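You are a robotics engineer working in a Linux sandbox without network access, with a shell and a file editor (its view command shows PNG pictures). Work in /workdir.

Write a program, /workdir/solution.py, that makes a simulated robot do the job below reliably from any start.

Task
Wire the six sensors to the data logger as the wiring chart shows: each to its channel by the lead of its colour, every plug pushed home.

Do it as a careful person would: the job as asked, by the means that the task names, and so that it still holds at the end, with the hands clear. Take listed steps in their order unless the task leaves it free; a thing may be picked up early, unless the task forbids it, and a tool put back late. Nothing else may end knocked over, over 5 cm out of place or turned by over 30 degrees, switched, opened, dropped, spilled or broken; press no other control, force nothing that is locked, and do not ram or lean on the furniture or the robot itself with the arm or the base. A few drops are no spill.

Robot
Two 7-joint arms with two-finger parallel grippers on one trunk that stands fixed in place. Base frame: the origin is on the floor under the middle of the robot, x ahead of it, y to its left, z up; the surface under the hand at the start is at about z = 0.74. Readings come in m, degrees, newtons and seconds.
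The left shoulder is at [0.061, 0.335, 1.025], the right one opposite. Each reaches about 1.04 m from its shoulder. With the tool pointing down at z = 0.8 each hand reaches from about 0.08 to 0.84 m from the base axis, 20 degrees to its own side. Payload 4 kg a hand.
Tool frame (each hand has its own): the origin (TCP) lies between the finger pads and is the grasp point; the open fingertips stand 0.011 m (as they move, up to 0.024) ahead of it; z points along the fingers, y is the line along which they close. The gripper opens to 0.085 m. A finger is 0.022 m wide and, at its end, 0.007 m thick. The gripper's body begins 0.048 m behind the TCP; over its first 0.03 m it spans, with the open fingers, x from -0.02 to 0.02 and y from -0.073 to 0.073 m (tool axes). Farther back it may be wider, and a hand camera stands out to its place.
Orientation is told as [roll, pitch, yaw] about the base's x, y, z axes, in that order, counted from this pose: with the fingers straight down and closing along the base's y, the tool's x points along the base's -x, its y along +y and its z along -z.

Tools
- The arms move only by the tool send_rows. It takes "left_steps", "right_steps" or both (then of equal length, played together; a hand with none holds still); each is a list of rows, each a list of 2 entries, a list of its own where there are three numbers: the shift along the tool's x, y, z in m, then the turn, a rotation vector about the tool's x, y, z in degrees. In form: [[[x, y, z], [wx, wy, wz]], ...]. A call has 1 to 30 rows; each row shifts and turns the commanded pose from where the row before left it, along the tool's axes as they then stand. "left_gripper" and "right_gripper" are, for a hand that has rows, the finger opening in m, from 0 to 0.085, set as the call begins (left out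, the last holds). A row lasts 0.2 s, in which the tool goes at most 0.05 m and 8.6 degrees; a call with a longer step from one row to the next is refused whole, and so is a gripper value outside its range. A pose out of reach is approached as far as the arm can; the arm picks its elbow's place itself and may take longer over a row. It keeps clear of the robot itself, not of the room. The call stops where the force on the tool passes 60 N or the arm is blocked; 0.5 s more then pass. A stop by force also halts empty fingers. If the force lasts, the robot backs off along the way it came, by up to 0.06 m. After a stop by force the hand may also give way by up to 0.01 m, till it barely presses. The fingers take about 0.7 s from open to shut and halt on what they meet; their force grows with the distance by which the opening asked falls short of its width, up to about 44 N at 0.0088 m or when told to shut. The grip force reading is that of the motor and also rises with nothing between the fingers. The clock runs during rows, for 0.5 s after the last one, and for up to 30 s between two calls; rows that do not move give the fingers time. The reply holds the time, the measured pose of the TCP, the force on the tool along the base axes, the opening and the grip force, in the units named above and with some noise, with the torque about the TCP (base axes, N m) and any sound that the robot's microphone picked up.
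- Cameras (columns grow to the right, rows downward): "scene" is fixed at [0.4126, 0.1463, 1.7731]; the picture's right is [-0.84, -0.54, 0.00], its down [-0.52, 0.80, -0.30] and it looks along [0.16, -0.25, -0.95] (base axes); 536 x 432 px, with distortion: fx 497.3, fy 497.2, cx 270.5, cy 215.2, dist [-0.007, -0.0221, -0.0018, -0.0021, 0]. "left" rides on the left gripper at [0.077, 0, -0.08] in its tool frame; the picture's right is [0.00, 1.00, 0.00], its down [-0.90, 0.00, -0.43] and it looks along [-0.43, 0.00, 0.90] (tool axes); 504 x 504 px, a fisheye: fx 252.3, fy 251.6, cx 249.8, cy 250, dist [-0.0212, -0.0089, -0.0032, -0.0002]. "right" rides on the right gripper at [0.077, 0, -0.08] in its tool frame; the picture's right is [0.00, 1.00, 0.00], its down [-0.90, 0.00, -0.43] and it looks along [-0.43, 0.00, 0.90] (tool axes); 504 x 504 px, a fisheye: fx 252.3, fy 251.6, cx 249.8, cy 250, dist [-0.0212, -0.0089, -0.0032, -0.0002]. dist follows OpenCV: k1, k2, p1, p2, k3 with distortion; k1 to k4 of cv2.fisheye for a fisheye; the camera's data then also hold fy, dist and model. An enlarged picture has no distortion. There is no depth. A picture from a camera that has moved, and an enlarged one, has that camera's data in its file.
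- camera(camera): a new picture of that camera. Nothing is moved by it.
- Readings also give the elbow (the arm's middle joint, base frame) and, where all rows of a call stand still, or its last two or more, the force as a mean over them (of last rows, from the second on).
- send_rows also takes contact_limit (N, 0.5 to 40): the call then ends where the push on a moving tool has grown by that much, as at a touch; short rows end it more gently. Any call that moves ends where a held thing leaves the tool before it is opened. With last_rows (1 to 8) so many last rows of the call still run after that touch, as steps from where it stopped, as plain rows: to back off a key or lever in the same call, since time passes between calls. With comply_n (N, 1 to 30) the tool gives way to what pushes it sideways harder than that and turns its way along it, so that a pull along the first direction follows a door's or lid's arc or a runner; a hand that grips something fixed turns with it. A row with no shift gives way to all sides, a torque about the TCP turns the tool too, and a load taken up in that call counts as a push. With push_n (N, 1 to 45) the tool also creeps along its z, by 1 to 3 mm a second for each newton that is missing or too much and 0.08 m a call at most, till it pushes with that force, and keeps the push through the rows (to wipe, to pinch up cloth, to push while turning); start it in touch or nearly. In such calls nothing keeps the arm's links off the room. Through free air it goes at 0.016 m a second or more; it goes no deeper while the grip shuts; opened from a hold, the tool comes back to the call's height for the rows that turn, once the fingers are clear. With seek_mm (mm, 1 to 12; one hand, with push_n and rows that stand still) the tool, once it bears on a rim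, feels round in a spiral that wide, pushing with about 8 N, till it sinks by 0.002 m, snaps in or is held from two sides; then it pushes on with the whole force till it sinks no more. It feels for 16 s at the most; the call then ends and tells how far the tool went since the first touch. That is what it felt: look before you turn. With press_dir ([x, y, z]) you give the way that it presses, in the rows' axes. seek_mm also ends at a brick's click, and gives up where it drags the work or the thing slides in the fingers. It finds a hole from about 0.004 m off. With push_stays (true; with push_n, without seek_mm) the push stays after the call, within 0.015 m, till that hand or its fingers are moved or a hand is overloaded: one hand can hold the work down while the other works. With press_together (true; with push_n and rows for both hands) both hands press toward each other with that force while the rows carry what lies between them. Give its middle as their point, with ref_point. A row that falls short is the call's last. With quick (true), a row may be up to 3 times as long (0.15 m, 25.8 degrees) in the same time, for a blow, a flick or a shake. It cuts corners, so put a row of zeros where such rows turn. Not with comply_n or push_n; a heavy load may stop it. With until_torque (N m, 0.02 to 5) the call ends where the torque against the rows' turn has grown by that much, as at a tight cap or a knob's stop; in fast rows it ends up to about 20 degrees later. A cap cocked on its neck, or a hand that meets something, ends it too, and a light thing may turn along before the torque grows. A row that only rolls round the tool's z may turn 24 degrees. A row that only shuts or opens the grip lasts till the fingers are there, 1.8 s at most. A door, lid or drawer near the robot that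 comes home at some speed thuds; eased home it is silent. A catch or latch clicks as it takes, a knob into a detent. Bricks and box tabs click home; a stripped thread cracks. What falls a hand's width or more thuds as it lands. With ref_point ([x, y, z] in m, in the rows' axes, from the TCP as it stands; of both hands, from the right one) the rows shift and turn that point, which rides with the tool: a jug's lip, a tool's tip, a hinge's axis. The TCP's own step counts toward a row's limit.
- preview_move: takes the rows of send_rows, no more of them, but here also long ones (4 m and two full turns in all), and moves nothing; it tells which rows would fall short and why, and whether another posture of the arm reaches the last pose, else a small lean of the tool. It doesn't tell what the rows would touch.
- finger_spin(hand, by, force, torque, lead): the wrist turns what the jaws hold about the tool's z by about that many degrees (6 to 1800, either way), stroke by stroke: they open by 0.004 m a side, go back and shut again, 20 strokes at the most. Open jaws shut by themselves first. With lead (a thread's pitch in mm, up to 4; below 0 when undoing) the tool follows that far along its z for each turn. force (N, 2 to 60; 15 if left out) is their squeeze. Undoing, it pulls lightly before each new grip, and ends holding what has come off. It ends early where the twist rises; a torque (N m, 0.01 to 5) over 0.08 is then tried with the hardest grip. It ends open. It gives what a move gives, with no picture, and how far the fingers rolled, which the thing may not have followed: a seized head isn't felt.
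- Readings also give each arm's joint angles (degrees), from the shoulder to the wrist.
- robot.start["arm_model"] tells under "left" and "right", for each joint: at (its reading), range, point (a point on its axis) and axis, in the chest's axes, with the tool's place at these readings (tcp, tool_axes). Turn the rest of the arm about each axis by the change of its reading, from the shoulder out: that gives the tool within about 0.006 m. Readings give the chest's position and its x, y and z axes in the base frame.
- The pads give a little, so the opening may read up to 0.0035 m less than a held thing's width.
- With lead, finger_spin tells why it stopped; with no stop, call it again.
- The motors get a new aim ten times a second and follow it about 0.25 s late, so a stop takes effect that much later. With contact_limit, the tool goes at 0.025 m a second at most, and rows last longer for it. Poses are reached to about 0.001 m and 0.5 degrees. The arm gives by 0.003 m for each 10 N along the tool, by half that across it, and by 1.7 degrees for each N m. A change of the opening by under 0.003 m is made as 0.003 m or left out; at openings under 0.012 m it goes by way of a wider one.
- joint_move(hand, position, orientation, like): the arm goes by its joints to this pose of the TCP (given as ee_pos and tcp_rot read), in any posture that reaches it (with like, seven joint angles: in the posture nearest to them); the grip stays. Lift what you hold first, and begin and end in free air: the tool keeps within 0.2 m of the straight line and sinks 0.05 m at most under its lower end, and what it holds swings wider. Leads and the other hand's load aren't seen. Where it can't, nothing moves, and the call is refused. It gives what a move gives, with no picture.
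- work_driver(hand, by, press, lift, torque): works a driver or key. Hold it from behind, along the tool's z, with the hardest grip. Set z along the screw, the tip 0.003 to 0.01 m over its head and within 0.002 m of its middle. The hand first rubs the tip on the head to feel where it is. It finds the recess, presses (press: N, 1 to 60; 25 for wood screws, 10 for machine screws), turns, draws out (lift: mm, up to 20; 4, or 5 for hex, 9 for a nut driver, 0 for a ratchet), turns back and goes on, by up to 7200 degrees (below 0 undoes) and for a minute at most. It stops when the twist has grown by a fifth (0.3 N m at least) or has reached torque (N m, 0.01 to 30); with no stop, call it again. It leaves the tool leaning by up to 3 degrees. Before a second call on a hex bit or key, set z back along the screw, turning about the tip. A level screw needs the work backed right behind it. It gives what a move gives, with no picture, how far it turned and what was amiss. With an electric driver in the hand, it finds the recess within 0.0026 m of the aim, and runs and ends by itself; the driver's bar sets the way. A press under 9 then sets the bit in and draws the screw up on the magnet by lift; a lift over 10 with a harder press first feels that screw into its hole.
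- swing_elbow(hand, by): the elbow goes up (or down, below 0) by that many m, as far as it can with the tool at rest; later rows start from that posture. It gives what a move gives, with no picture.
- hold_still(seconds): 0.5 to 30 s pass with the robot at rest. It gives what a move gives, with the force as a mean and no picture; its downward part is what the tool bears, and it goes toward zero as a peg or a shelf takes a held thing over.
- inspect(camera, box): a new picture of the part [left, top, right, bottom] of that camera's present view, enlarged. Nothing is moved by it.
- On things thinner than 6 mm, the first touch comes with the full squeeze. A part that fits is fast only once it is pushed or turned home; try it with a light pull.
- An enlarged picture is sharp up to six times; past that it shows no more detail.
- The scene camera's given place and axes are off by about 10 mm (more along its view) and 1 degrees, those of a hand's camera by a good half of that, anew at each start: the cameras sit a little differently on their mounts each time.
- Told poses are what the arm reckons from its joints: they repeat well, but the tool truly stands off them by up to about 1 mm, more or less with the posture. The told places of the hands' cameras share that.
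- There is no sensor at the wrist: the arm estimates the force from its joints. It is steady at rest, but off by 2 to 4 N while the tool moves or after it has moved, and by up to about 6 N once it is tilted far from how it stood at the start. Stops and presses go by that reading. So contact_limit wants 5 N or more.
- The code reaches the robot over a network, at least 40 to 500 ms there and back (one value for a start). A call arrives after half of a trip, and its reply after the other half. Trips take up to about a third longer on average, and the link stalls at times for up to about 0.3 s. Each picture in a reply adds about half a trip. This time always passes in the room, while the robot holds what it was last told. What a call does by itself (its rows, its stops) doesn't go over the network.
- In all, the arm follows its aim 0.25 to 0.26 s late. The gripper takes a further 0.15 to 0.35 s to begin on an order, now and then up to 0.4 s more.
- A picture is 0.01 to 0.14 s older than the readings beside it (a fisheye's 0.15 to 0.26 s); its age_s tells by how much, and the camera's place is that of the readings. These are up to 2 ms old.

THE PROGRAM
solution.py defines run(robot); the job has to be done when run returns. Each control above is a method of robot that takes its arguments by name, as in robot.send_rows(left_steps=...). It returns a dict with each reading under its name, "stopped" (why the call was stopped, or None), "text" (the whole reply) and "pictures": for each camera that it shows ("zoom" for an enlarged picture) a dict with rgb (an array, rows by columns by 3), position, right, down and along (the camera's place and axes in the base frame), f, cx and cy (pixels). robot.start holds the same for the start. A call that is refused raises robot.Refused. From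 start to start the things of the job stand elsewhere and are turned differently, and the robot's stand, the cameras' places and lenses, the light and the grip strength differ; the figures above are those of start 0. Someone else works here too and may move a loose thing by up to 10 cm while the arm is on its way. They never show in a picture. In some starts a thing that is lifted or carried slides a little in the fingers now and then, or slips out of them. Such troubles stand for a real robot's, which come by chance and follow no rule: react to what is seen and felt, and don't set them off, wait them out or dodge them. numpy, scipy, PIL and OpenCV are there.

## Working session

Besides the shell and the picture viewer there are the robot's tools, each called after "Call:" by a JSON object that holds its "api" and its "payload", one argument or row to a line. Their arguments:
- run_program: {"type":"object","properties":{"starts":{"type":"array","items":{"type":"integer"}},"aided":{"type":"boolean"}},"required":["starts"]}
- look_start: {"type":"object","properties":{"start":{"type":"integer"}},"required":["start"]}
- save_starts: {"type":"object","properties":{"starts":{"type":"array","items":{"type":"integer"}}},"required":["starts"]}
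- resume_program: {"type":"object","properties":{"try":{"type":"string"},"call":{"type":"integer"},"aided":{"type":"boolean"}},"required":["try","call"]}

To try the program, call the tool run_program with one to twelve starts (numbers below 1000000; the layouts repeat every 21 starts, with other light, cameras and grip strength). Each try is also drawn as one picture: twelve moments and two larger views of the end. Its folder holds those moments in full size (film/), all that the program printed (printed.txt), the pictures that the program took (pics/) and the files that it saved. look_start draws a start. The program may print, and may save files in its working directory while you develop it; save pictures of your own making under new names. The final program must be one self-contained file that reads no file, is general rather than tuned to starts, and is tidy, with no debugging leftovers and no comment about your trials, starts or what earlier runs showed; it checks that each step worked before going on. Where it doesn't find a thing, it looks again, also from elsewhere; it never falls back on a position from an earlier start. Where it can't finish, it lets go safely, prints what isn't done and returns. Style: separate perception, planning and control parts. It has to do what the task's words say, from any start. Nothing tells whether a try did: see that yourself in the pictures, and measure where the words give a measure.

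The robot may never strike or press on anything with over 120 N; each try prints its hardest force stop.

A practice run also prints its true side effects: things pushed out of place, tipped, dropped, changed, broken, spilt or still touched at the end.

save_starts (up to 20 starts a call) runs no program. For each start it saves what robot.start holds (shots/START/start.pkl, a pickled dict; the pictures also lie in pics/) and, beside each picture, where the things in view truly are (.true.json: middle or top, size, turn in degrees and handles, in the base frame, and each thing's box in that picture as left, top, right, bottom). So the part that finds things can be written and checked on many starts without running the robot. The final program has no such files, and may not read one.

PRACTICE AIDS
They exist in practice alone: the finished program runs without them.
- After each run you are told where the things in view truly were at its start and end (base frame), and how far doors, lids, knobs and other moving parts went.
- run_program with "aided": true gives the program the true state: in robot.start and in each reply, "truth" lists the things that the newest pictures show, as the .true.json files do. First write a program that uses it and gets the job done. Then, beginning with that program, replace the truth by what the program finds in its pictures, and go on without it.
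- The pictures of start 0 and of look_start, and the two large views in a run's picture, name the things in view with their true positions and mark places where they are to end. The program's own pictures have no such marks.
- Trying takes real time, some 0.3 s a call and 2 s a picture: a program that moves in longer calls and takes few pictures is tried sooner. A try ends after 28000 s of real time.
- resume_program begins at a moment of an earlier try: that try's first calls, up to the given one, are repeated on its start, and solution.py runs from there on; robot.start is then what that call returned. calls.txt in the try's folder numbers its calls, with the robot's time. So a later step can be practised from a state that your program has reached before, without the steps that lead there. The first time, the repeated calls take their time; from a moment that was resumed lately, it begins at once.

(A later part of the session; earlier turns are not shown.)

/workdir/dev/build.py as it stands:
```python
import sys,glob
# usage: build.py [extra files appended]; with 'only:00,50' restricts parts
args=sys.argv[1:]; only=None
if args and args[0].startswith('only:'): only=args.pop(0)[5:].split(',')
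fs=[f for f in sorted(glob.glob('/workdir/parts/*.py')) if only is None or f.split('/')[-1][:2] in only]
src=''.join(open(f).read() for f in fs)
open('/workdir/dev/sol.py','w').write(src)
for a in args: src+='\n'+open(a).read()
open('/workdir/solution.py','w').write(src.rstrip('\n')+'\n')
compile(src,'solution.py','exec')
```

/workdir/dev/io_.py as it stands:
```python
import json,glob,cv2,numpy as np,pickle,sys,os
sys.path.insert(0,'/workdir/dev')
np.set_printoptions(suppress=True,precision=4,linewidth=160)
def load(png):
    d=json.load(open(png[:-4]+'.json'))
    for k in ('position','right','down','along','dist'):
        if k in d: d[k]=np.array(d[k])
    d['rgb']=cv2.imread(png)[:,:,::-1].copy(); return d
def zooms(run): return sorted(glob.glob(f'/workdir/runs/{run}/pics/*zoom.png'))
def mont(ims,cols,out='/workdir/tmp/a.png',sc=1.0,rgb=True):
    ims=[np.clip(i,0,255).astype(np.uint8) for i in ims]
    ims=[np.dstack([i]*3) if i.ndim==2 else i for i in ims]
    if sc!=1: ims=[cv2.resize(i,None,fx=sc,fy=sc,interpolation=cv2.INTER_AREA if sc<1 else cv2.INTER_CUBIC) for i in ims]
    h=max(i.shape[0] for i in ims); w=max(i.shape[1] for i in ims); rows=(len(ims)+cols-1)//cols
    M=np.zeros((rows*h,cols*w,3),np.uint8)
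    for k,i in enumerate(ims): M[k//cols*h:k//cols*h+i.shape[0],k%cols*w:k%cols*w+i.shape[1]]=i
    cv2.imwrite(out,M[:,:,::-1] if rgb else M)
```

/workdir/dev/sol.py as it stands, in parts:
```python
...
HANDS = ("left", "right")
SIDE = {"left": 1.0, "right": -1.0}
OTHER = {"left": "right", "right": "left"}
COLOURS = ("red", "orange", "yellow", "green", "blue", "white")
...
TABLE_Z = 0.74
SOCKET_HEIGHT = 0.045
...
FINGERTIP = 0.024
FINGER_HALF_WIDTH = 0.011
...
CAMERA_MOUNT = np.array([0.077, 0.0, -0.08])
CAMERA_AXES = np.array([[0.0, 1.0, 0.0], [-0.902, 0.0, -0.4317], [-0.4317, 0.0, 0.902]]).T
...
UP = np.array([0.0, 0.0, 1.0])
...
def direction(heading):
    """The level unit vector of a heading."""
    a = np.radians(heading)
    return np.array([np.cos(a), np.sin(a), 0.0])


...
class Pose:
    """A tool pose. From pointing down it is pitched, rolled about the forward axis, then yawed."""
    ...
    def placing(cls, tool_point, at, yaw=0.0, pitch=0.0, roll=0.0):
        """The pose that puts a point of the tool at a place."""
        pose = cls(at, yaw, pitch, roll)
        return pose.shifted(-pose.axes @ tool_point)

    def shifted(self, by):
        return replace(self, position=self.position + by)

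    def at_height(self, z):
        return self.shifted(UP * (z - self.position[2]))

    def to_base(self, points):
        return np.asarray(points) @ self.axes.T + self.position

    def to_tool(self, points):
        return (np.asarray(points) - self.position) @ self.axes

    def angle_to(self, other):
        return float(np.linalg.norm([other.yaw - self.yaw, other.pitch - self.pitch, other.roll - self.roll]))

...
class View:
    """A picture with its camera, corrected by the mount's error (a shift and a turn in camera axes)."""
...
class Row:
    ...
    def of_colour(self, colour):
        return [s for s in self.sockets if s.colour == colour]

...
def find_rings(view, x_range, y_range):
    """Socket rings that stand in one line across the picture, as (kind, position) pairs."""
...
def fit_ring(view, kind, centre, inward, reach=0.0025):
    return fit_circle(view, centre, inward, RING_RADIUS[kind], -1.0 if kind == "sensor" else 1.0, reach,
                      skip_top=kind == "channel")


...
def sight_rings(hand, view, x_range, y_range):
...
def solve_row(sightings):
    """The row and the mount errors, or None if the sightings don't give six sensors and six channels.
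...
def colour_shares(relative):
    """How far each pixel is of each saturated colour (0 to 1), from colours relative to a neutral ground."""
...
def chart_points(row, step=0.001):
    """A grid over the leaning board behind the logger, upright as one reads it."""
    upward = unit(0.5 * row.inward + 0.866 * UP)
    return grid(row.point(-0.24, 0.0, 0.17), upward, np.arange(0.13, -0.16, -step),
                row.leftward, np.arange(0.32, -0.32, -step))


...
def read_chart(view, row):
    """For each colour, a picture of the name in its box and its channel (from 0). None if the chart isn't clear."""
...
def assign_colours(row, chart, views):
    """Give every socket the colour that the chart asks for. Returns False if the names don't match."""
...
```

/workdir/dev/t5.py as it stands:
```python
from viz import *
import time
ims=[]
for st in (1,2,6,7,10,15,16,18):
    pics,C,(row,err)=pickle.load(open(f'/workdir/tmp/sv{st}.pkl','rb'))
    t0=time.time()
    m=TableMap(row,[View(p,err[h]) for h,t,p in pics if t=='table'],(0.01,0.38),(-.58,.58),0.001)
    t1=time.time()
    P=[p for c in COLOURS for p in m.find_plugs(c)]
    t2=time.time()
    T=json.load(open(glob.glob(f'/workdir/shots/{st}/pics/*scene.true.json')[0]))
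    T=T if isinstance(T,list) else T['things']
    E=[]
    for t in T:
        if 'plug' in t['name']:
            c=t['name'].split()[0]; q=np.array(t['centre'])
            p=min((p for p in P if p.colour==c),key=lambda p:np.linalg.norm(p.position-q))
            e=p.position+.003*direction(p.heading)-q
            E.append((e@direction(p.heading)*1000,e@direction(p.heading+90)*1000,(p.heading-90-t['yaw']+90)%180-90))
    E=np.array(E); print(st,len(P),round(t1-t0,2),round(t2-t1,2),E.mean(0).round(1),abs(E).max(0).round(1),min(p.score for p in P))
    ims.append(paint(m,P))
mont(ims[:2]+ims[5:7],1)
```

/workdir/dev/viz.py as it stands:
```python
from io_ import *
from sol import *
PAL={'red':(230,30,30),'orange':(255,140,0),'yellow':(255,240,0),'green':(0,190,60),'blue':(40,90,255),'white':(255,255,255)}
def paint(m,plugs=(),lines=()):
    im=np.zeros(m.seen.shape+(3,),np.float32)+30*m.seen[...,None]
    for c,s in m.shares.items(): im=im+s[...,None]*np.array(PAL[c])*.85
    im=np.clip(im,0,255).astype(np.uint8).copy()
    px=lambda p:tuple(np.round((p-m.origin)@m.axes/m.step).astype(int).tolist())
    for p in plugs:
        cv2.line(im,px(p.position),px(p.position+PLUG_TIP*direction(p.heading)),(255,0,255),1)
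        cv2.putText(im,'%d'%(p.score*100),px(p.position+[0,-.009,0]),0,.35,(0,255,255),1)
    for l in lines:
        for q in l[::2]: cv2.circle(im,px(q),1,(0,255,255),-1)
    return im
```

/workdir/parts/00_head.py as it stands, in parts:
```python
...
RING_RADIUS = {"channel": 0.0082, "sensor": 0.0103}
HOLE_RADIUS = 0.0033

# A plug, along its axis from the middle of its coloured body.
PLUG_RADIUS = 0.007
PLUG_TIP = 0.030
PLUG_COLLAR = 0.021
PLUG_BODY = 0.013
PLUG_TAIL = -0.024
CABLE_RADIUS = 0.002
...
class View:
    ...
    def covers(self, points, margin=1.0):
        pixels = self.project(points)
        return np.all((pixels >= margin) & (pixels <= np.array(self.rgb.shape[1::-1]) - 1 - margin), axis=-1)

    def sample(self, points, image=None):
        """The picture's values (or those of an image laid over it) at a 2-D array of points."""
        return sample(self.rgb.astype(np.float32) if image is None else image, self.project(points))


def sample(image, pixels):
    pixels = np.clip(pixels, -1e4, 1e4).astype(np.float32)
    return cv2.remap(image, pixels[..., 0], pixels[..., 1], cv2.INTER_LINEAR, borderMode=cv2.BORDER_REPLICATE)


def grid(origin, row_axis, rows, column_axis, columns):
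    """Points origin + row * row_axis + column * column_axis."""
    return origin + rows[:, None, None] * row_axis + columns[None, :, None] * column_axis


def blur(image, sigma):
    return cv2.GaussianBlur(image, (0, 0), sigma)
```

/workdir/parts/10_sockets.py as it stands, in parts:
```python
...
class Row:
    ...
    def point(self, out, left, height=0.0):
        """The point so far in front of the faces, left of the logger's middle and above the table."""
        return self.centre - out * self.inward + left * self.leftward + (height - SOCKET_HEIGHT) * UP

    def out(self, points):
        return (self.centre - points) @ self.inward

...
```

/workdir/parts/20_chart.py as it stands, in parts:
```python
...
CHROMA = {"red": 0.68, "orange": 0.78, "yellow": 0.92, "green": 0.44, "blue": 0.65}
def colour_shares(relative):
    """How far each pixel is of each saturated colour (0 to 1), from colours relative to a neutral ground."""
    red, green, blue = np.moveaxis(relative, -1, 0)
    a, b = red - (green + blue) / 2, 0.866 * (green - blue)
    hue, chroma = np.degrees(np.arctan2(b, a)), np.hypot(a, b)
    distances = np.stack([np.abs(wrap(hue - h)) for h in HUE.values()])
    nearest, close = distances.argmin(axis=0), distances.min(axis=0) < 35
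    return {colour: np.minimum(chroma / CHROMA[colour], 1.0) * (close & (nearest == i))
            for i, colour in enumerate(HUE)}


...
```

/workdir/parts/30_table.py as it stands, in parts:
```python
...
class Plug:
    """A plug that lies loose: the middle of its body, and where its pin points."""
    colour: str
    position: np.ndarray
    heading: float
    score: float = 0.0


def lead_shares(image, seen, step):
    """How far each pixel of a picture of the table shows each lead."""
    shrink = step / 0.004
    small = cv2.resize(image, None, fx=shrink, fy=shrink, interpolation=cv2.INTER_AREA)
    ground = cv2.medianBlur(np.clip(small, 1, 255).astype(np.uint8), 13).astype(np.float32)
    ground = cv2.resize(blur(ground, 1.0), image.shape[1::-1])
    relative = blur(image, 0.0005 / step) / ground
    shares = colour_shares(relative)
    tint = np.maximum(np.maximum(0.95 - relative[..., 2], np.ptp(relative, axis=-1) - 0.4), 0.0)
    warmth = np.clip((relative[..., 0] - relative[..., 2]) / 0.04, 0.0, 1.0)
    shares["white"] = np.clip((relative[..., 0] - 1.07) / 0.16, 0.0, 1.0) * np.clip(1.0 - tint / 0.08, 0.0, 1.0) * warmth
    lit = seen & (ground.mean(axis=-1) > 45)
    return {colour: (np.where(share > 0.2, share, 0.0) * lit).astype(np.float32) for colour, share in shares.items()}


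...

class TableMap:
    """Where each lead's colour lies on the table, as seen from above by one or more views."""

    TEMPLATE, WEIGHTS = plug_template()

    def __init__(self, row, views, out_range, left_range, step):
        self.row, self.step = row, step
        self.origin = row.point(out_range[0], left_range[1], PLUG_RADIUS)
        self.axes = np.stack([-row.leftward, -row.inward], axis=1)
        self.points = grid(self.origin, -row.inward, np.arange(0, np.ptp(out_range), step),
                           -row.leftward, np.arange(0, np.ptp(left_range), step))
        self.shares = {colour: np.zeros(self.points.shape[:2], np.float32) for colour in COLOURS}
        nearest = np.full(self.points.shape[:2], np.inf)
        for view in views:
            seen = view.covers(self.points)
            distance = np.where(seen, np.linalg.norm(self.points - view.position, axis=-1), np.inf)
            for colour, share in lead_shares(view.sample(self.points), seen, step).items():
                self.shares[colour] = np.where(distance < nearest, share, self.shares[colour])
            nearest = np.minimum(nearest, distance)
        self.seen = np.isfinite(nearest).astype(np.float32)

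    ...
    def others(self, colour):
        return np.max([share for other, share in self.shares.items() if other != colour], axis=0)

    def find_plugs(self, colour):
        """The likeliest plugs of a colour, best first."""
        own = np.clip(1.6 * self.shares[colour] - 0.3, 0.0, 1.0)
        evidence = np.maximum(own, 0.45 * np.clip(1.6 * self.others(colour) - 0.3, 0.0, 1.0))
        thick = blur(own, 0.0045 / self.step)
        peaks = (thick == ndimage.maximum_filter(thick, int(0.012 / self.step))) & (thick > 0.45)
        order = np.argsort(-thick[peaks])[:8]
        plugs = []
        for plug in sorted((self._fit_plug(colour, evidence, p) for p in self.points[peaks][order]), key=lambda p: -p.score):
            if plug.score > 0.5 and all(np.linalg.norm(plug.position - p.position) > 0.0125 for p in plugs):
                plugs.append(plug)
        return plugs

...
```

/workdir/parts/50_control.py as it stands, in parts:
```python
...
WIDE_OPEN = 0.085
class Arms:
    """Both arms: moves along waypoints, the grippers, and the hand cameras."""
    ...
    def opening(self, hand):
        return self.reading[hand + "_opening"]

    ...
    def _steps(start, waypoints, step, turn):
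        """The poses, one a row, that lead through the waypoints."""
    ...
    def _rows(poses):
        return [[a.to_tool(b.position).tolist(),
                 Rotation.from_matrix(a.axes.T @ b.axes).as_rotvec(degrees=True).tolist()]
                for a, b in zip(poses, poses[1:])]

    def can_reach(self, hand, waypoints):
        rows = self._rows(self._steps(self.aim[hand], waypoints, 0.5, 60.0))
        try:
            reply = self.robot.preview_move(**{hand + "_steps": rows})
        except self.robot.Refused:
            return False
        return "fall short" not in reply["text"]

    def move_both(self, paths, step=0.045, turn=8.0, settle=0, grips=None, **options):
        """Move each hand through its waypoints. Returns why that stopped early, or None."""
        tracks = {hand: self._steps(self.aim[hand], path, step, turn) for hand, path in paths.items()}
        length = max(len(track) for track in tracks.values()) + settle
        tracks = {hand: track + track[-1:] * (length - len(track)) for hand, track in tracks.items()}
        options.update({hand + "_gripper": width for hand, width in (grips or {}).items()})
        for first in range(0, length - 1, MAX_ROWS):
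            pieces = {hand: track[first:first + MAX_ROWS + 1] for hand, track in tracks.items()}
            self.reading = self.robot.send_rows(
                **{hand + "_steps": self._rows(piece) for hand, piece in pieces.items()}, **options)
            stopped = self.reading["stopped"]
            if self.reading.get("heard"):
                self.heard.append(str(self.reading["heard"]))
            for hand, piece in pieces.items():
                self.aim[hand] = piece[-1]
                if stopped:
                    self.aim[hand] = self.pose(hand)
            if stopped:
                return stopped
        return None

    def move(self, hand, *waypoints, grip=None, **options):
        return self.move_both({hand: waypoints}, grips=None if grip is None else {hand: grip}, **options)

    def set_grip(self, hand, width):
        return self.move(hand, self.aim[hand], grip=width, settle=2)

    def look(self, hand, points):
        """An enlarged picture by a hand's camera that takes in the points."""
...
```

View /workdir/tmp/a.png

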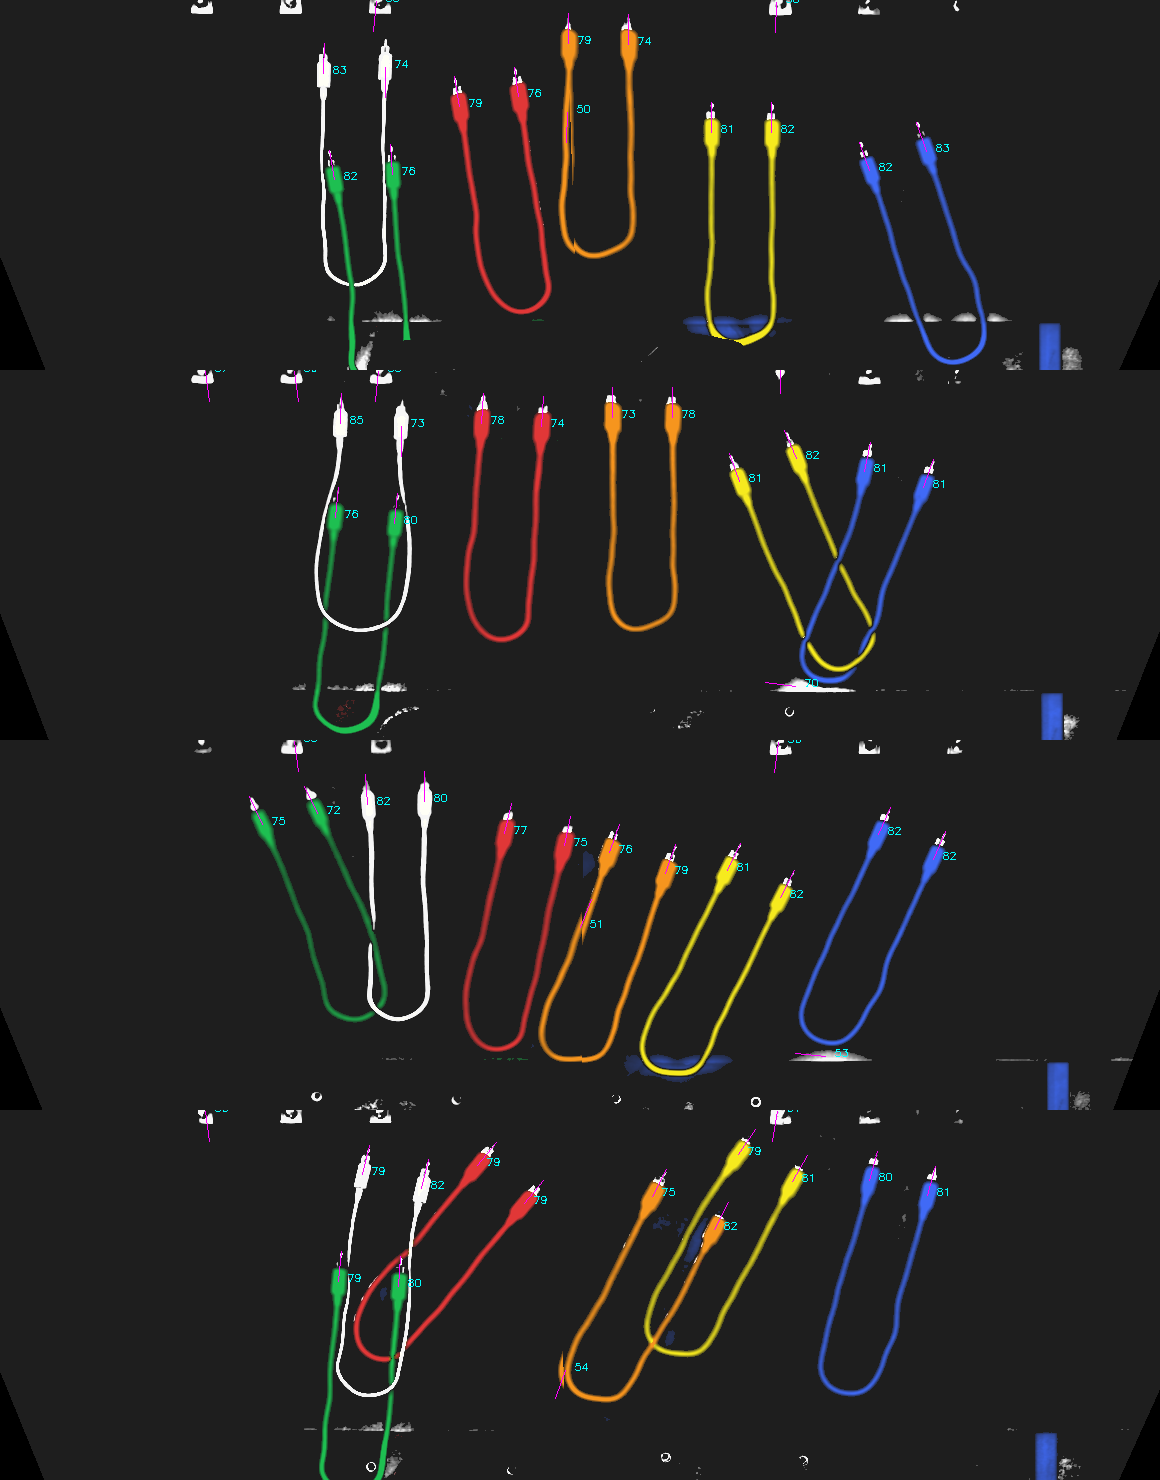

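```bash
cd /workdir && python - <<'EOF'
p='parts/30_table.py'; s=open(p).read()
i=s.index('def lead_shares'); j=s.index('class TableMap')
s=s[:i]+'''def find_table_edge(row, views):
    """How far the table reaches out in front of the sockets."""
    outs = np.arange(0.22, 0.44, 0.002)
    points = grid(row.point(0.0, 0.0), -row.inward, outs, row.leftward, np.arange(-0.45, 0.45, 0.005))
    steps = []
    for view in views:
        shade = np.log(view.sample(points).mean(axis=2) + 10.0)
        change = np.abs(ndimage.gaussian_filter1d(shade, 1.0, axis=0, order=1)) * view.covers(points)
        steps.append(change[:, view.covers(points[len(outs) // 2])])
    return float(outs[np.median(np.hstack(steps), axis=1).argmax()])


def lead_shares(image, on_table, step):
    """How far each pixel of a picture of the table shows each lead."""
    image = blur(image, 0.0005 / step)
    table = np.median(image[on_table], axis=0)
    bare = on_table & (np.ptp(image / table, axis=-1) < 0.22)
    stride = max(1, int(round(0.003 / step)))
    nearest = ndimage.distance_transform_edt(~bare[::stride, ::stride], return_distances=False, return_indices=True)
    filled = np.clip(image[::stride, ::stride][tuple(nearest)], 1, 255).astype(np.uint8)
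    ground = cv2.resize(blur(cv2.medianBlur(filled, 15).astype(np.float32), 1.0), image.shape[1::-1])
    relative = image / ground
    shares = colour_shares(relative)
    tint = np.maximum(np.maximum(0.95 - relative[..., 2], np.ptp(relative, axis=-1) - 0.4), 0.0)
    warmth = np.clip((relative[..., 0] - relative[..., 2]) / 0.04, 0.0, 1.0)
    shares["white"] = np.clip((relative[..., 0] - 1.07) / 0.16, 0.0, 1.0) * np.clip(1.0 - tint / 0.08, 0.0, 1.0) * warmth
    return {colour: (np.where(share > 0.2, share, 0.0) * on_table).astype(np.float32) for colour, share in shares.items()}


def plug_template():
    """Places around a plug (along, across), weighted by whether its colour is expected there."""
    along, across = (a.ravel() for a in np.meshgrid(np.arange(-0.042, 0.040, 0.001), np.arange(-0.012, 0.0121, 0.001)))
    side = np.abs(across)
    body, tail = np.abs(along) <= PLUG_BODY, along < -PLUG_BODY - 0.002
    taper = np.interp(along, [PLUG_TAIL, -PLUG_BODY], [CABLE_RADIUS, 0.0042])
    regions = [(body & (side < PLUG_RADIUS), 0.65),
               (tail & (side <= taper), 0.35),
               (body & (side > PLUG_RADIUS + 0.0005), -0.45),
               (tail & (along > -0.03) & (side > taper + 0.0015) & (side < 0.009), -0.4),
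               ((along > PLUG_BODY + 0.002) & (along < PLUG_COLLAR + 0.002) & (side < PLUG_RADIUS), -0.12),
               ((along > PLUG_TIP + 0.002) & (side < 0.004), -0.15)]
    weights = sum(region * weight / region.sum() for region, weight in regions)
    return np.column_stack([along, across])[weights != 0], weights[weights != 0]


'''+s[j:]
s=s.replace('''        for view in views:
            seen = view.covers(self.points)
''','''        outs = row.out(self.points)
        for view in views:
            seen = view.covers(self.points) & (outs > 0.003) & (outs < row.table_depth - 0.004)
            if not seen.any():
                continue
''')
s=s.replace('''        self.seen = np.isfinite(nearest)''','''        self.shares["white"] *= outs > BRACKET_DEPTH
        self.seen = np.isfinite(nearest)''')
open(p,'w').write(s)
p='parts/10_sockets.py'; s=open(p).read()
s=s.replace("    heading: float\n\n    @property\n    def inward","    heading: float\n    table_depth: float = 0.0\n\n    @property\n    def inward")
open(p,'w').write(s)
p='parts/00_head.py'; s=open(p).read()
s=s.replace("HOLE_RADIUS = 0.0033\n","HOLE_RADIUS = 0.0033\nBRACKET_DEPTH = 0.026\n")
open(p,'w').write(s)
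EOF
python dev/build.py only:00,10,20,30,50; cd dev; sed -i "s/    t0=time.time()/    t0=time.time(); row.table_depth=find_table_edge(row,[View(p,err[h]) for h,t,p in pics if t=='table']); print(row.table_depth,end=' ')/; s/mont(ims\[:2\]+ims\[5:7\],1)/mont(ims[2:5]+ims[7:],1)/" t5.py; python t5.py
```

```text
0.41400000000000015 1 26 0.4 0.49 [ 0.4  0.3 -0.4] [2.4 0.8 1.5] 0.5121970210090654
0.3340000000000001 2 14 0.37 0.28 [ 1.1 -0.2 -0.6] [4.9 1.4 1.5] 0.5528228641546611
0.3320000000000001 6 14 0.38 0.26 [1.4 0.4 0.2] [3.6 1.5 2.5] 0.5321782400285258
0.41400000000000015 7 20 0.35 0.55 [ 0.8 -0.9 -0.5] [2.7 2.3 1.6] 0.5025260077773249
0.3320000000000001 10 18 0.36 0.33 [ 2.4  0.5 -0.1] [4.  1.1 1.1] 0.5171885845058146
0.3320000000000001 15 15 0.36 0.3 [ 1.5  0.4 -0.3] [4.3 2.  1.4] 0.5153886182963697
0.3320000000000001 16 13 0.35 0.22 [1.4 0.2 0. ] [3.9 0.7 1.1] 0.6216682159724256
0.3340000000000001 18 19 0.33 0.32 [ 0.8  0.1 -0.4] [2.7 0.5 1. ] 0.5183080863622799
```

View /workdir/tmp/a.png

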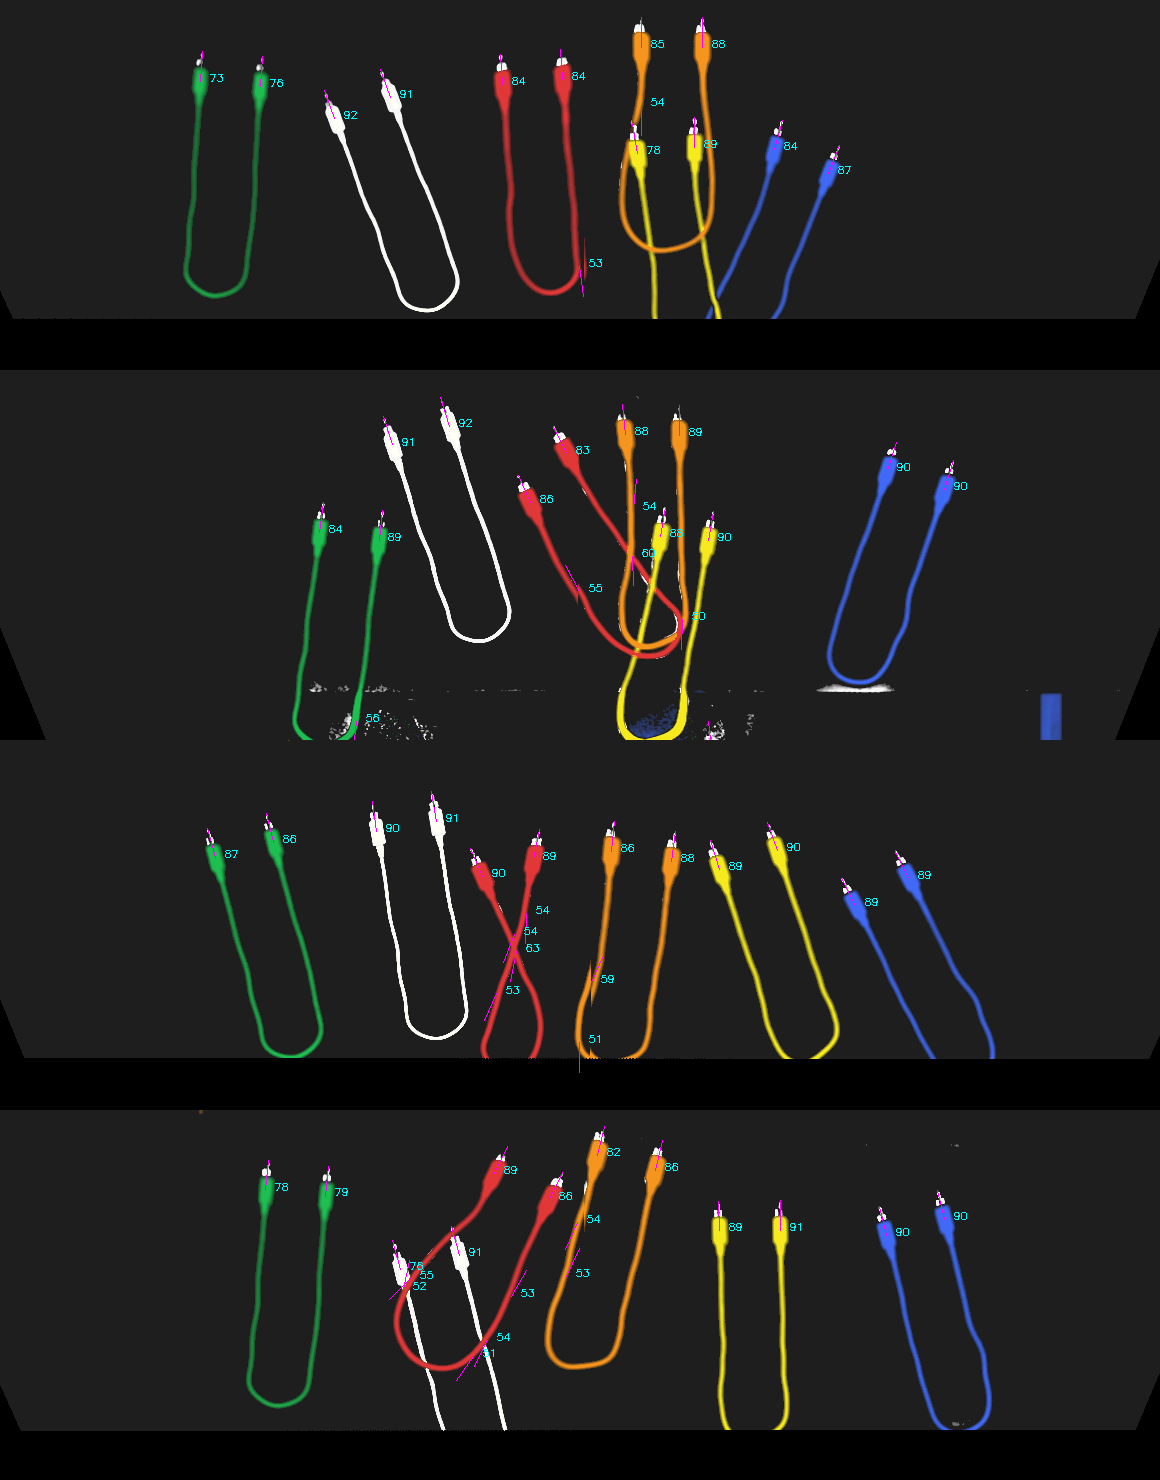

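```bash
cd /workdir && python - <<'EOF'
p='parts/30_table.py'; s=open(p).read()
s=s.replace('''    return float(outs[np.median(np.hstack(steps), axis=1).argmax()])''','''    profile = np.median(np.hstack(steps), axis=1)
    edges = (profile == ndimage.maximum_filter1d(profile, 7)) & (profile > 0.3 * profile.max())
    return float(outs[edges.argmax()])''')
s=s.replace('''    shares = colour_shares(relative)
    tint''','''    shares = colour_shares(relative)
    for share in shares.values():
        clear = share[on_table & (share > 0.35)]
        if clear.size * step ** 2 > 0.0002:
            share /= np.percentile(clear, 85)
    tint''')
s=s.replace('(np.where(share > 0.2, share, 0.0) * on_table)','(np.clip(2.5 * share - 0.75, 0.0, 1.0) * on_table)')
s=s.replace('''        own = np.clip(1.6 * self.shares[colour] - 0.3, 0.0, 1.0)
        evidence = np.maximum(own, 0.45 * np.clip(1.6 * self.others(colour) - 0.3, 0.0, 1.0))''','''        own = self.shares[colour]
        evidence = np.maximum(own, 0.45 * self.others(colour))''')
s=s.replace("(relative[..., 0] - 1.07) / 0.16","(relative[..., 0] - 1.02) / 0.25")
open(p,'w').write(s)
p='parts/20_chart.py'; s=open(p).read()
s=s.replace("np.minimum(chroma / CHROMA[colour], 1.0) * (close & (nearest == i))\n            for i","chroma / CHROMA[colour] * (close & (nearest == i)) for i")
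s=s.replace("saturated colour (0 to 1)","saturated colour (0 to about 1)")
open(p,'w').write(s)
EOF
python dev/build.py only:00,10,20,30,50; cd dev; sed -i "s/min(p.score for p in P))/min(sorted([p.score for p in P if p.colour==c])[-2] for c in COLOURS),max(sorted([0]+[p.score for p in P if p.colour==c])[-3] for c in COLOURS))/" t5.py; python t5.py; cut -c1-200 ../runs/006_start0/printed.txt | head -60
```

```text
0.3340000000000001 1 12 0.36 0.2 [ 0.5  0.3 -0.4] [2.4 0.8 1.5] 0.8348101147767268 0
0.3340000000000001 2 12 0.34 0.2 [ 1.2 -0.2 -0.6] [4.4 1.3 1.5] 0.79351335278559 0
0.3320000000000001 6 12 0.32 0.21 [1.5 0.4 0.2] [3.5 1.6 2.5] 0.8129754423438995 0
0.41400000000000015 7 18 0.32 0.35 [ 0.9 -0.8 -0.5] [2.7 2.3 1.6] 0.6692675093417592 0.6882883010597529
0.3320000000000001 10 14 0.31 0.21 [ 2.4  0.5 -0.1] [4.  1.1 1.1] 0.8966521803662222 0.5243439808762151
0.3320000000000001 15 13 0.32 0.22 [ 1.6  0.5 -0.3] [4.3 2.1 1.4] 0.789960967607277 0.5467280401446232
0.3320000000000001 16 13 0.32 0.2 [1.7 0.2 0. ] [3.9 0.7 1.1] 0.8309111067300919 0.5264703958760742
0.3340000000000001 18 12 0.32 0.23 [ 0.9  0.1 -0.4] [2.7 0.5 1. ] 0.7770364633486999 0
dict_keys(['stopped', 'text', 'time_s', 'left_ee_pos', 'left_tcp_rot', 'left_force', 'left_wrist_torque', 'left_opening', 'left_grip_force', 'left_joint angles', 'left_elbow', 'right_ee_pos', 'right_t
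rel [0.004, 0, 0.0005] [0.6676, -0.33, 0.8049] [-0.1, -14.9, 0.0] F [-0.92, -0.6, -0.69] T [0.13, -0.37, 0.0] 0.0139 None {"right joints allow a turn about the tool's z of": [360.0, -40.0]} 34.9
rel [0.001, 0, 0] [0.6686, -0.3297, 0.8049] [-0.1, -14.9, 0.0] F [0.11, 0.31, -0.47] T [-0.01, -0.25, 0.0] 0.0139 None {"right joints allow a turn about the tool's z of": [360.0, -40.0]} 36.1
rel [0.001, 0, 0] [0.6699, -0.3297, 0.8054] [-0.1, -14.9, 0.0] F [0.62, 0.47, 0.23] T [-0.01, -0.11, 0.02] 0.0139 None {"right joints allow a turn about the tool's z of": [360.0, -40.0]} 37.4
rel [0.001, 0, 0] [0.6699, -0.3297, 0.8053] [-0.1, -14.9, 0.1] F [0.77, 0.77, 0.42] T [0.0, -0.09, 0.03] 0.0139 None {"right joints allow a turn about the tool's z of": [360.0, -40.0]} 38.6
rel [0.001, 0, 0] [0.6708, -0.3295, 0.8052] [-0.1, -15.0, 0.1] F [-1.23, 0.46, 2.0] T [0.01, -0.23, 0.09] 0.0139 None {"right joints allow a turn about the tool's z of": [360.0, -40.0]} 39.9
rel [0.001, 0, 0] [0.6718, -0.3295, 0.8052] [-0.1, -14.9, 0.1] F [-2.73, 1.1, 2.86] T [-0.11, -0.19, 0.06] 0.0139 None {"right joints allow a turn about the tool's z of": [360.0, -40.0]} 41.4
rel [0.001, 0, 0] [0.6721, -0.3295, 0.8051] [-0.1, -14.9, 0.1] F [-3.34, 1.09, 3.14] T [-0.1, -0.2, 0.06] 0.0139 None {"right joints allow a turn about the tool's z of": [360.0, -40.0]} 42.6
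rel [0.001, 0, 0] [0.673, -0.3298, 0.8053] [-0.1, -14.8, 0.1] F [-5.53, 1.55, 4.28] T [-0.2, -0.22, 0.01] 0.0139 None {"right joints allow a turn about the tool's z of": [360.0, -40.0]} 43.9
rel [0.001, 0, 0] [0.6734, -0.3298, 0.8053] [-0.1, -14.7, 0.1] F [-6.54, 1.36, 4.11] T [-0.2, -0.21, 0.04] 0.0139 None {"right joints allow a turn about the tool's z of": [360.0, -40.0]} 45.1
rel [0.001, 0, 0] [0.6739, -0.3297, 0.8054] [-0.1, -14.7, 0.1] F [-8.33, 0.96, 3.73] T [-0.14, -0.19, 0.02] 0.0139 None {"right joints allow a turn about the tool's z of": [360.0, -40.0]} 46.3
rel [0.001, 0, 0] [0.6742, -0.3297, 0.8053] [-0.1, -14.6, 0.1] F [-9.49, 0.87, 3.81] T [-0.13, -0.23, 0.03] 0.0139 None {"right joints allow a turn about the tool's z of": [360.0, -40.0]} 47.8
rel [0.001, 0, 0] [0.675, -0.3297, 0.8046] [-0.1, -14.5, 0.1] F [-10.09, 0.03, 3.29] T [-0.02, -0.12, 0.16] 0.0139 None {"right joints allow a turn about the tool's z of": [360.0, -40.0]} 49.0
rel [0.001, 0, 0] [0.6752, -0.3297, 0.8046] [-0.1, -14.4, 0.1] F [-11.11, -0.03, 3.05] T [0.0, -0.07, 0.17] 0.0139 None {"right joints allow a turn about the tool's z of": [360.0, -40.0]} 50.3
rel [0.001, 0, 0] [0.6769, -0.3296, 0.8046] [0.1, -14.3, 0.1] F [-11.3, 0.24, 3.06] T [-0.11, -0.27, 0.11] 0.0139 None {"right joints allow a turn about the tool's z of": [360.0, -40.0]} 51.5
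rel [0.001, 0, 0] [0.6776, -0.3299, 0.8047] [0.1, -14.3, 0.1] F [-11.57, 0.47, 3.19] T [-0.1, -0.3, 0.12] 0.0139 None {"right joints allow a turn about the tool's z of": [360.0, -40.0]} 52.8
rel [0.001, 0, 0] [0.6787, -0.3297, 0.8045] [0.1, -14.3, 0.1] F [-11.88, 0.02, 2.99] T [0.08, -0.35, 0.13] 0.0139 None {"right joints allow a turn about the tool's z of": [360.0, -40.0], 'heard': 'sna
rel [0.001, 0, 0] [0.6792, -0.3297, 0.8045] [0.1, -14.2, 0.2] F [-12.46, -0.34, 3.24] T [0.12, -0.31, 0.1] 0.0139 None {"right joints allow a turn about the tool's z of": [360.0, -40.0]} 55.2
rel [0.001, 0, 0] [0.6792, -0.3297, 0.8046] [0.1, -14.1, 0.1] F [-14.28, -0.79, 4.05] T [0.12, -0.27, 0.1] 0.0139 None {"right joints allow a turn about the tool's z of": [360.0, -40.0]} 56.5
rel [0.001, 0, 0] [0.6795, -0.3296, 0.8047] [0.1, -13.9, 0.1] F [-16.66, -0.61, 4.84] T [0.1, -0.21, 0.1] 0.0139 None {"right joints allow a turn about the tool's z of": [360.0, -40.0]} 57.7
rel [0.001, 0, 0] [0.6796, -0.3296, 0.8048] [0.1, -13.8, 0.1] F [-18.9, -0.53, 5.6] T [0.13, -0.17, 0.1] 0.0139 None {"right joints allow a turn about the tool's z of": [360.0, -40.0]} 59.0
rel [0.001, 0, 0] [0.6796, -0.3296, 0.8048] [0.1, -13.7, 0.1] F [-18.96, -0.58, 5.73] T [0.12, -0.15, 0.1] 0.0139 None {"right joints allow a turn about the tool's z of": [360.0, -40.0]} 60.2
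rel [0.001, 0, 0] [0.6797, -0.3296, 0.8049] [0.1, -13.6, 0.1] F [-21.74, -0.53, 6.4] T [0.1, -0.13, 0.09] 0.0139 None {"right joints allow a turn about the tool's z of": [360.0, -40.0]} 61.5
rel [0.001, 0, 0] [0.6797, -0.3295, 0.8049] [0.1, -13.4, 0.1] F [-23.85, -1.11, 7.08] T [0.1, -0.09, 0.08] 0.0139 None {"right joints allow a turn about the tool's z of": [360.0, -40.0]} 62.7
rel [-0.003, 0, 0] [0.6796, -0.3295, 0.8049] [0.1, -13.6, 0.1] F [-18.88, -0.66, 5.6] T [0.1, -0.13, 0.09] 0.0139 None {"right joints allow a turn about the tool's z of": [360.0, -40.0]} 64.4
rel [0, 0, 0] [0.6796, -0.3296, 0.8049] [0.1, -13.6, 0.1] F [-0.88, -1.31, -0.68] T [0.16, -0.3, 0.11] 0.0303 None {"right joints allow a turn about the tool's z of": [360.0, -40.0]} 66.9
rel [-0.01, 0, 0.04] [0.6761, -0.3298, 0.845] [0.2, -14.7, 0.1] F [-0.24, -1.08, -0.84] T [0.17, -0.17, -0.03] 0.0303 None {"right joints allow a turn about the tool's z of": [360.0, -40.0]} 68.5
```

```bash
cd /workdir/dev && python - <<'EOF'
from viz import *
for st in (1,2,6,7,10,15,16,18):
    pics,C,(row,err)=pickle.load(open(f'/workdir/tmp/sv{st}.pkl','rb'))
    views=[View(p,err[h]) for h,t,p in pics if t=='table']
    outs = np.arange(0.22, 0.44, 0.002)
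    points = grid(row.point(0.0, 0.0), -row.inward, outs, row.leftward, np.arange(-0.45, 0.45, 0.005))
    steps = []
    for view in views:
        shade = np.log(view.sample(points).mean(axis=2) + 10.0)
        change = np.abs(ndimage.gaussian_filter1d(shade, 1.0, axis=0, order=1)) * view.covers(points)
        steps.append(change[:, view.covers(points[len(outs) // 2])])
    p=np.median(np.hstack(steps), axis=1)
    print(st,p[:50].max().round(4),np.median(p[:30]).round(4),p[52:62].max().round(3),p.max().round(3))
EOF
```

```text
1 0.0028 0.0023 0.108 0.307
2 0.0042 0.0035 0.154 0.154
6 0.0031 0.0027 0.111 0.111
7 0.0056 0.0043 0.096 0.322
10 0.0045 0.0037 0.072 0.072
15 0.0042 0.0031 0.099 0.099
16 0.0044 0.0033 0.139 0.139
18 0.0043 0.0034 0.075 0.075
```

```bash
cd /workdir && python - <<'EOF'
p='parts/30_table.py'; s=open(p).read()
s=s.replace("(profile > 0.3 * profile.max())","(profile >= min(0.025, profile.max()))")
open(p,'w').write(s)
p='parts/50_control.py'; s=open(p).read()
i=s.index("    def can_reach"); j=s.index("    def move_both")
s=s[:i]+'''    def _tracks(self, paths, step, turn, settle=0):
        tracks = {hand: self._steps(self.aim[hand], path, step, turn) for hand, path in paths.items()}
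        length = max(len(track) for track in tracks.values()) + settle
        return {hand: track + track[-1:] * (length - len(track)) for hand, track in tracks.items()}

    def can_follow(self, paths):
        """Whether each hand could go through its waypoints."""
        tracks = self._tracks(paths, 0.5, 60.0)
        try:
            reply = self.robot.preview_move(**{hand + "_steps": self._rows(track) for hand, track in tracks.items()})
        except self.robot.Refused:
            return False
        return "fall short" not in reply["text"]

'''+s[j:]
s=s.replace('''        tracks = {hand: self._steps(self.aim[hand], path, step, turn) for hand, path in paths.items()}
        length = max(len(track) for track in tracks.values()) + settle
        tracks = {hand: track + track[-1:] * (length - len(track)) for hand, track in tracks.items()}
        options''','''        tracks = self._tracks(paths, step, turn, settle)
        length = max(len(track) for track in tracks.values())
        options''')
s=s.replace('''    def set_grip(''','''    def go(self, paths, **options):
        """Move through free air and come to rest. Returns whether every hand arrived."""
        for _ in range(2):
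            if self.move_both(paths, settle=2, **options):
                return False
            goals = {hand: self.aim[hand] for hand in paths}
            astray = {hand: [goal] for hand, goal in goals.items()
                      if np.linalg.norm(self.pose(hand).position - goal.position) > 0.004
                      or self.pose(hand).angle_to(goal) > 2.5}
            if not astray:
                return True
            self.aim.update({hand: self.pose(hand) for hand in astray})
            paths = astray
        return False

    def set_grip(''')
open(p,'w').write(s)
EOF
cat > parts/40_planning.py <<'EOF'


# =============================================================================
# Planning
# =============================================================================

GRASP_PITCH = -10.0
GRASP_BEHIND = 0.002
GRASP_OPENING = 0.028
HOVER_HEIGHT = 0.15
CARRY_HEIGHT = 0.08
STANDOFF = 0.022


def viewing_pose(target, distance, yaw, pitch):
    """The pose whose camera looks straight at a point."""
    return Pose.placing(CAMERA_MOUNT + distance * CAMERA_AXES[:, 2], target, yaw, pitch)


def overview_pose(row, hand):
    return Pose(row.point(0.15, SIDE[hand] * 0.24, 0.34), row.heading)


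def aside_pose(hand, busy_poses):
    """Where an idle hand waits, well away from the other one's poses."""
    side = SIDE[hand]
    y = side * max(0.25, 0.38 + max(side * pose.position[1] for pose in busy_poses))
    return Pose([0.42, y, 1.1], side * 15.0)


def grasp_pose(row, point, yaw, pitch):
    """The pose with the fingertips on the table, on both sides of a point."""
    tilt = np.radians(pitch)
    height = row.table_z + FINGERTIP * np.cos(tilt) + FINGER_HALF_WIDTH * abs(np.sin(tilt))
    return Pose.placing(np.array([0.0, 0.0, (height - point[2]) / np.cos(tilt)]), point, yaw, pitch)


def hover_pose(row, point, yaw):
    return Pose(point, yaw).at_height(row.table_z + HOVER_HEIGHT)
EOF
cat > parts/60_job.py <<'EOF'


# =============================================================================
# The job
# =============================================================================

# Looks at the row, for the left hand: (metres left of the logger's middle, distance, yaw, pitch).
CLOSE_LOOKS = [(0.29, 0.25, 0, -35), (0.26, 0.23, -15, -20), (0.27, 0.22, 40, -25),
               (0.22, 0.28, 0, -3), (0.06, 0.23, -25, -35), (0.04, 0.22, 15, -20)]
MORE_LOOKS = [(0.36, 0.28, 15, -30), (0.18, 0.26, -10, -42), (0.0, 0.28, -10, -28)]


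class Job:
    def __init__(self, robot):
        self.arms = Arms(robot)
        self.row = None
        self.row_views = []

    # ---- Looking ----

    def look_from(self, hand, pose, points):
        """An enlarged picture from a pose, with the other hand out of the way. None if the pose is out of reach."""
        paths = {hand: [pose], OTHER[hand]: [aside_pose(OTHER[hand], [pose, self.arms.aim[hand]])]}
        if self.arms.can_follow(paths) and self.arms.go(paths):
            return self.arms.look(hand, points)
        return None

    def locate_row(self):
        """The rough place of the logger's middle, from high above the bench."""
        rings = []
        for x, y in ((0.47, -0.05), (0.42, 0.05), (0.52, -0.12)):
            poses = {hand: Pose([x, y + SIDE[hand] * 0.21, 1.0], pitch=-30) for hand in HANDS}
            self.arms.go({hand: [pose] for hand, pose in poses.items()}, grips=dict.fromkeys(HANDS, WIDE_OPEN))
            for hand, pose in poses.items():
                xs, ys = (x + 0.05, x + 0.35), (pose.position[1] - 0.32, pose.position[1] + 0.32)
                view = self.arms.look(hand, [[a, b, TABLE_Z + SOCKET_HEIGHT] for a in xs for b in ys])
                rings += find_rings(view, xs, ys)
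            sensors = np.array([position for kind, position in rings if kind == "sensor"]).reshape(-1, 3)
            if len(sensors) and (np.diff(np.sort(sensors[:, 1])) > 0.04).sum() == len(COLOURS) - 1:
                return np.array([np.median(sensors[:, 0]), (sensors[:, 1].min() + sensors[:, 1].max()) / 2, sensors[0, 2]])
        return None

    def survey(self):
        """Find every socket and calibrate both hand cameras."""
        middle = self.locate_row()
        if middle is None:
            return False
        sightings, pictures = [], []
        for looks in (CLOSE_LOOKS, MORE_LOOKS):
            for hand in HANDS:
                for left, distance, yaw, pitch in looks:
                    target = middle + [0.0, SIDE[hand] * left, 0.0]
                    frame = [target + [0.0, y * distance, z] for y in (-0.6, 0.6) for z in (-0.04, 0.05)]
                    view = self.look_from(hand, viewing_pose(target, distance, SIDE[hand] * yaw, pitch), frame)
                    if view is not None:
                        pictures.append((hand, view.picture))
                        sightings += sight_rings(hand, view, target[0] + np.array([-0.03, 0.03]),
                                                 target[1] + np.array([-0.25, 0.25]))
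                self.arms.go({hand: [aside_pose(hand, [Pose(middle)])]})
            solved = solve_row(sightings)
            if solved:
                self.row, self.arms.mount_error = solved
                self.row_views = [View(picture, self.arms.mount_error[hand]) for hand, picture in pictures]
                return True
        return False

    def learn_wiring(self):
        """Read the chart and give every socket its colour."""
        hands = sorted(HANDS, key=lambda hand: -SIDE[hand] * self.row.centre[1])
        for out, left, height in ((0.04, 0.0, 0.37), (0.0, 0.04, 0.41), (0.08, -0.04, 0.42)):
            for hand in hands:
                pose = Pose(self.row.point(out, left, height), self.row.heading, -35)
                view = self.look_from(hand, pose, chart_points(self.row, step=0.01))
                chart = view and read_chart(view, self.row)
                if chart and assign_colours(self.row, chart, self.row_views):
                    return True
        return False

    def map_table(self):
        row = self.row
        self.arms.go({hand: [overview_pose(row, hand)] for hand in HANDS}, grips=dict.fromkeys(HANDS, WIDE_OPEN))
        views = [self.arms.look(hand, [row.point(out, SIDE[hand] * left) for out in (0.0, 0.36) for left in (-0.04, 0.56)])
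                 for hand in HANDS]
        row.table_depth = row.table_depth or find_table_edge(row, views)
        return TableMap(row, views, (0.0, row.table_depth), (-0.6, 0.6), step=0.001)

    def map_around(self, hand, point, reach=0.06):
        out, left = self.row.out(point), self.row.left(point)
        frame = [self.row.point(out + a, left + b) for a in (-reach, reach) for b in (-reach, reach)]
        return TableMap(self.row, [self.arms.look(hand, frame)], (out - reach, out + reach),
                        (left - reach, left + reach), step=0.0005)
EOF
cat > dev/t_pick.py <<'EOF'
import json,pickle
def run(robot):
    job=Job(robot); a=job.arms; log=open('log.txt','w'); data=[]
    def P(*x): print(*[np.round(v,4) if isinstance(v,(np.ndarray,float)) else v for v in x],file=log,flush=True)
    last={}
    insp=robot.inspect
    class R:
        Refused=robot.Refused
        def __getattr__(s,n): return getattr(robot,n)
        def inspect(s,**k):
            r=insp(**k); last['truth']=r.get('truth'); return r
    a.robot=R()
    assert job.survey(); assert job.learn_wiring(); row=job.row
    P(row.centre,''.join(s.colour[0] for s in row.sockets))
    for colour,side,kind in [('red',1,'sensor'),('orange',-1,'sensor'),('yellow',1,'channel'),('white',-1,'channel'),('green',1,'sensor'),('blue',1,'channel')]:
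        m=job.map_table()
        plug=max(m.find_plugs(colour)[:2],key=lambda p:side*p.position[1])
        sock=[s for s in row.of_colour(colour) if s.kind==kind][0]
        g=grasp_pose(row,plug.position-GRASP_BEHIND*direction(plug.heading),plug.heading,GRASP_PITCH)
        ins=Pose.placing(g.to_tool(plug.position),sock.position-PLUG_COLLAR*row.inward,row.heading,GRASP_PITCH)
        hov=hover_pose(row,plug.position,plug.heading)
        for h in sorted(HANDS,key=lambda h:-SIDE[h]*(plug.position[1]+sock.position[1])):
            o=aside_pose(OTHER[h],[g,ins])
            if a.can_follow({h:[hov,g,ins],OTHER[h]:[o]}): break
        else: P(colour,'unreachable'); continue
        P('==',colour,h,plug.position,plug.heading,plug.score,a.go({h:[hov],OTHER[h]:[o]},grips={h:GRASP_OPENING}))
        def rec(tag,v): data.append(dict(tag=tag,colour=colour,hand=h,pic=v.picture,err=a.mount_error[h],pose=vars(a.pose(h)),truth=last['truth'],sock=sock.position,held=held,opening=a.opening(h))); pickle.dump(data,open('data.pkl','wb'))
        lm=job.map_around(h,plug.position)
        ps=lm.find_plugs(colour)
        if not ps: P('gone'); continue
        p2=min(ps,key=lambda p:np.linalg.norm(p.position-plug.position))
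        P('hover',p2.position-plug.position,p2.heading-plug.heading,p2.score,[ (t['centre'],t['yaw']) for t in last['truth'] or [] if t['name']==colour+' plug'],p2.position+.003*direction(p2.heading))
        plug=p2
        g=grasp_pose(row,plug.position-GRASP_BEHIND*direction(plug.heading),plug.heading,GRASP_PITCH)
        a.go({h:[g.shifted(UP*0.025)]})
        st=a.move(h,g.shifted(-UP*0.002),step=0.004,contact_limit=8,settle=1)
        P('down',st,a.pose(h).position-g.position,np.array(a.reading[h+'_force']))
        st=a.set_grip(h,0.0)
        P('shut',st,a.pose(h).position-g.position,np.array(a.reading[h+'_force']),a.opening(h))
        held=a.pose(h).to_tool(plug.position); held[1]=0
        up=a.aim[h].shifted(UP*(CARRY_HEIGHT-PLUG_RADIUS))
        P('lift',a.go({h:[up]},step=0.02),a.opening(h),held)
        def frame():
            return a.pose(h).to_base([held+np.array([-np.cos(.17)*l,y,np.sin(.17)*l]) for l in (-0.03,0.065) for y in (-0.02,0.02)])
        rec('lift',a.look(h,frame()))
        ins=Pose.placing(held,sock.position-PLUG_COLLAR*row.inward,row.heading,GRASP_PITCH)
        stand=ins.shifted(-row.inward*(STANDOFF+PLUG_TIP-PLUG_COLLAR))
        over=stand.shifted(UP*(CARRY_HEIGHT-SOCKET_HEIGHT))
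        P('carry',a.go({h:[over.shifted(-row.inward*0.04),over,stand]},step=0.03),a.opening(h),a.pose(h).position-stand.position,a.pose(h).angle_to(stand))
        v=a.look(h,frame()); rec('stand',v)
        c,r,sup=fit_ring(v,sock.kind,sock.position,row.inward)
        P('ring',c-sock.position,r,sup)
        ins=ins.shifted(c-sock.position+(stand.position-a.pose(h).position))
        a.heard.clear()
        a.move(h,ins.shifted(-row.inward*0.012),step=0.01,settle=1)
        rec('near',a.look(h,frame()))
        for d in (-0.004,0.002,0.008,0.014):
            st=a.move(h,ins.shifted(row.inward*d),step=0.002,settle=1)
            P('push',d,st,a.pose(h).position-ins.position,a.pose(h).pitch,np.array(a.reading[h+'_force']),a.heard)
            if st or a.heard: break
        rec('in',a.look(h,frame()))
        a.move(h,a.pose(h),grip=GRASP_OPENING,settle=3)
        a.go({h:[a.aim[h].shifted(UP*0.07-0.01*row.inward)]})
    m=job.map_table()
EOF
python dev/build.py dev/t_pick.py
```

```text
(no output)
```

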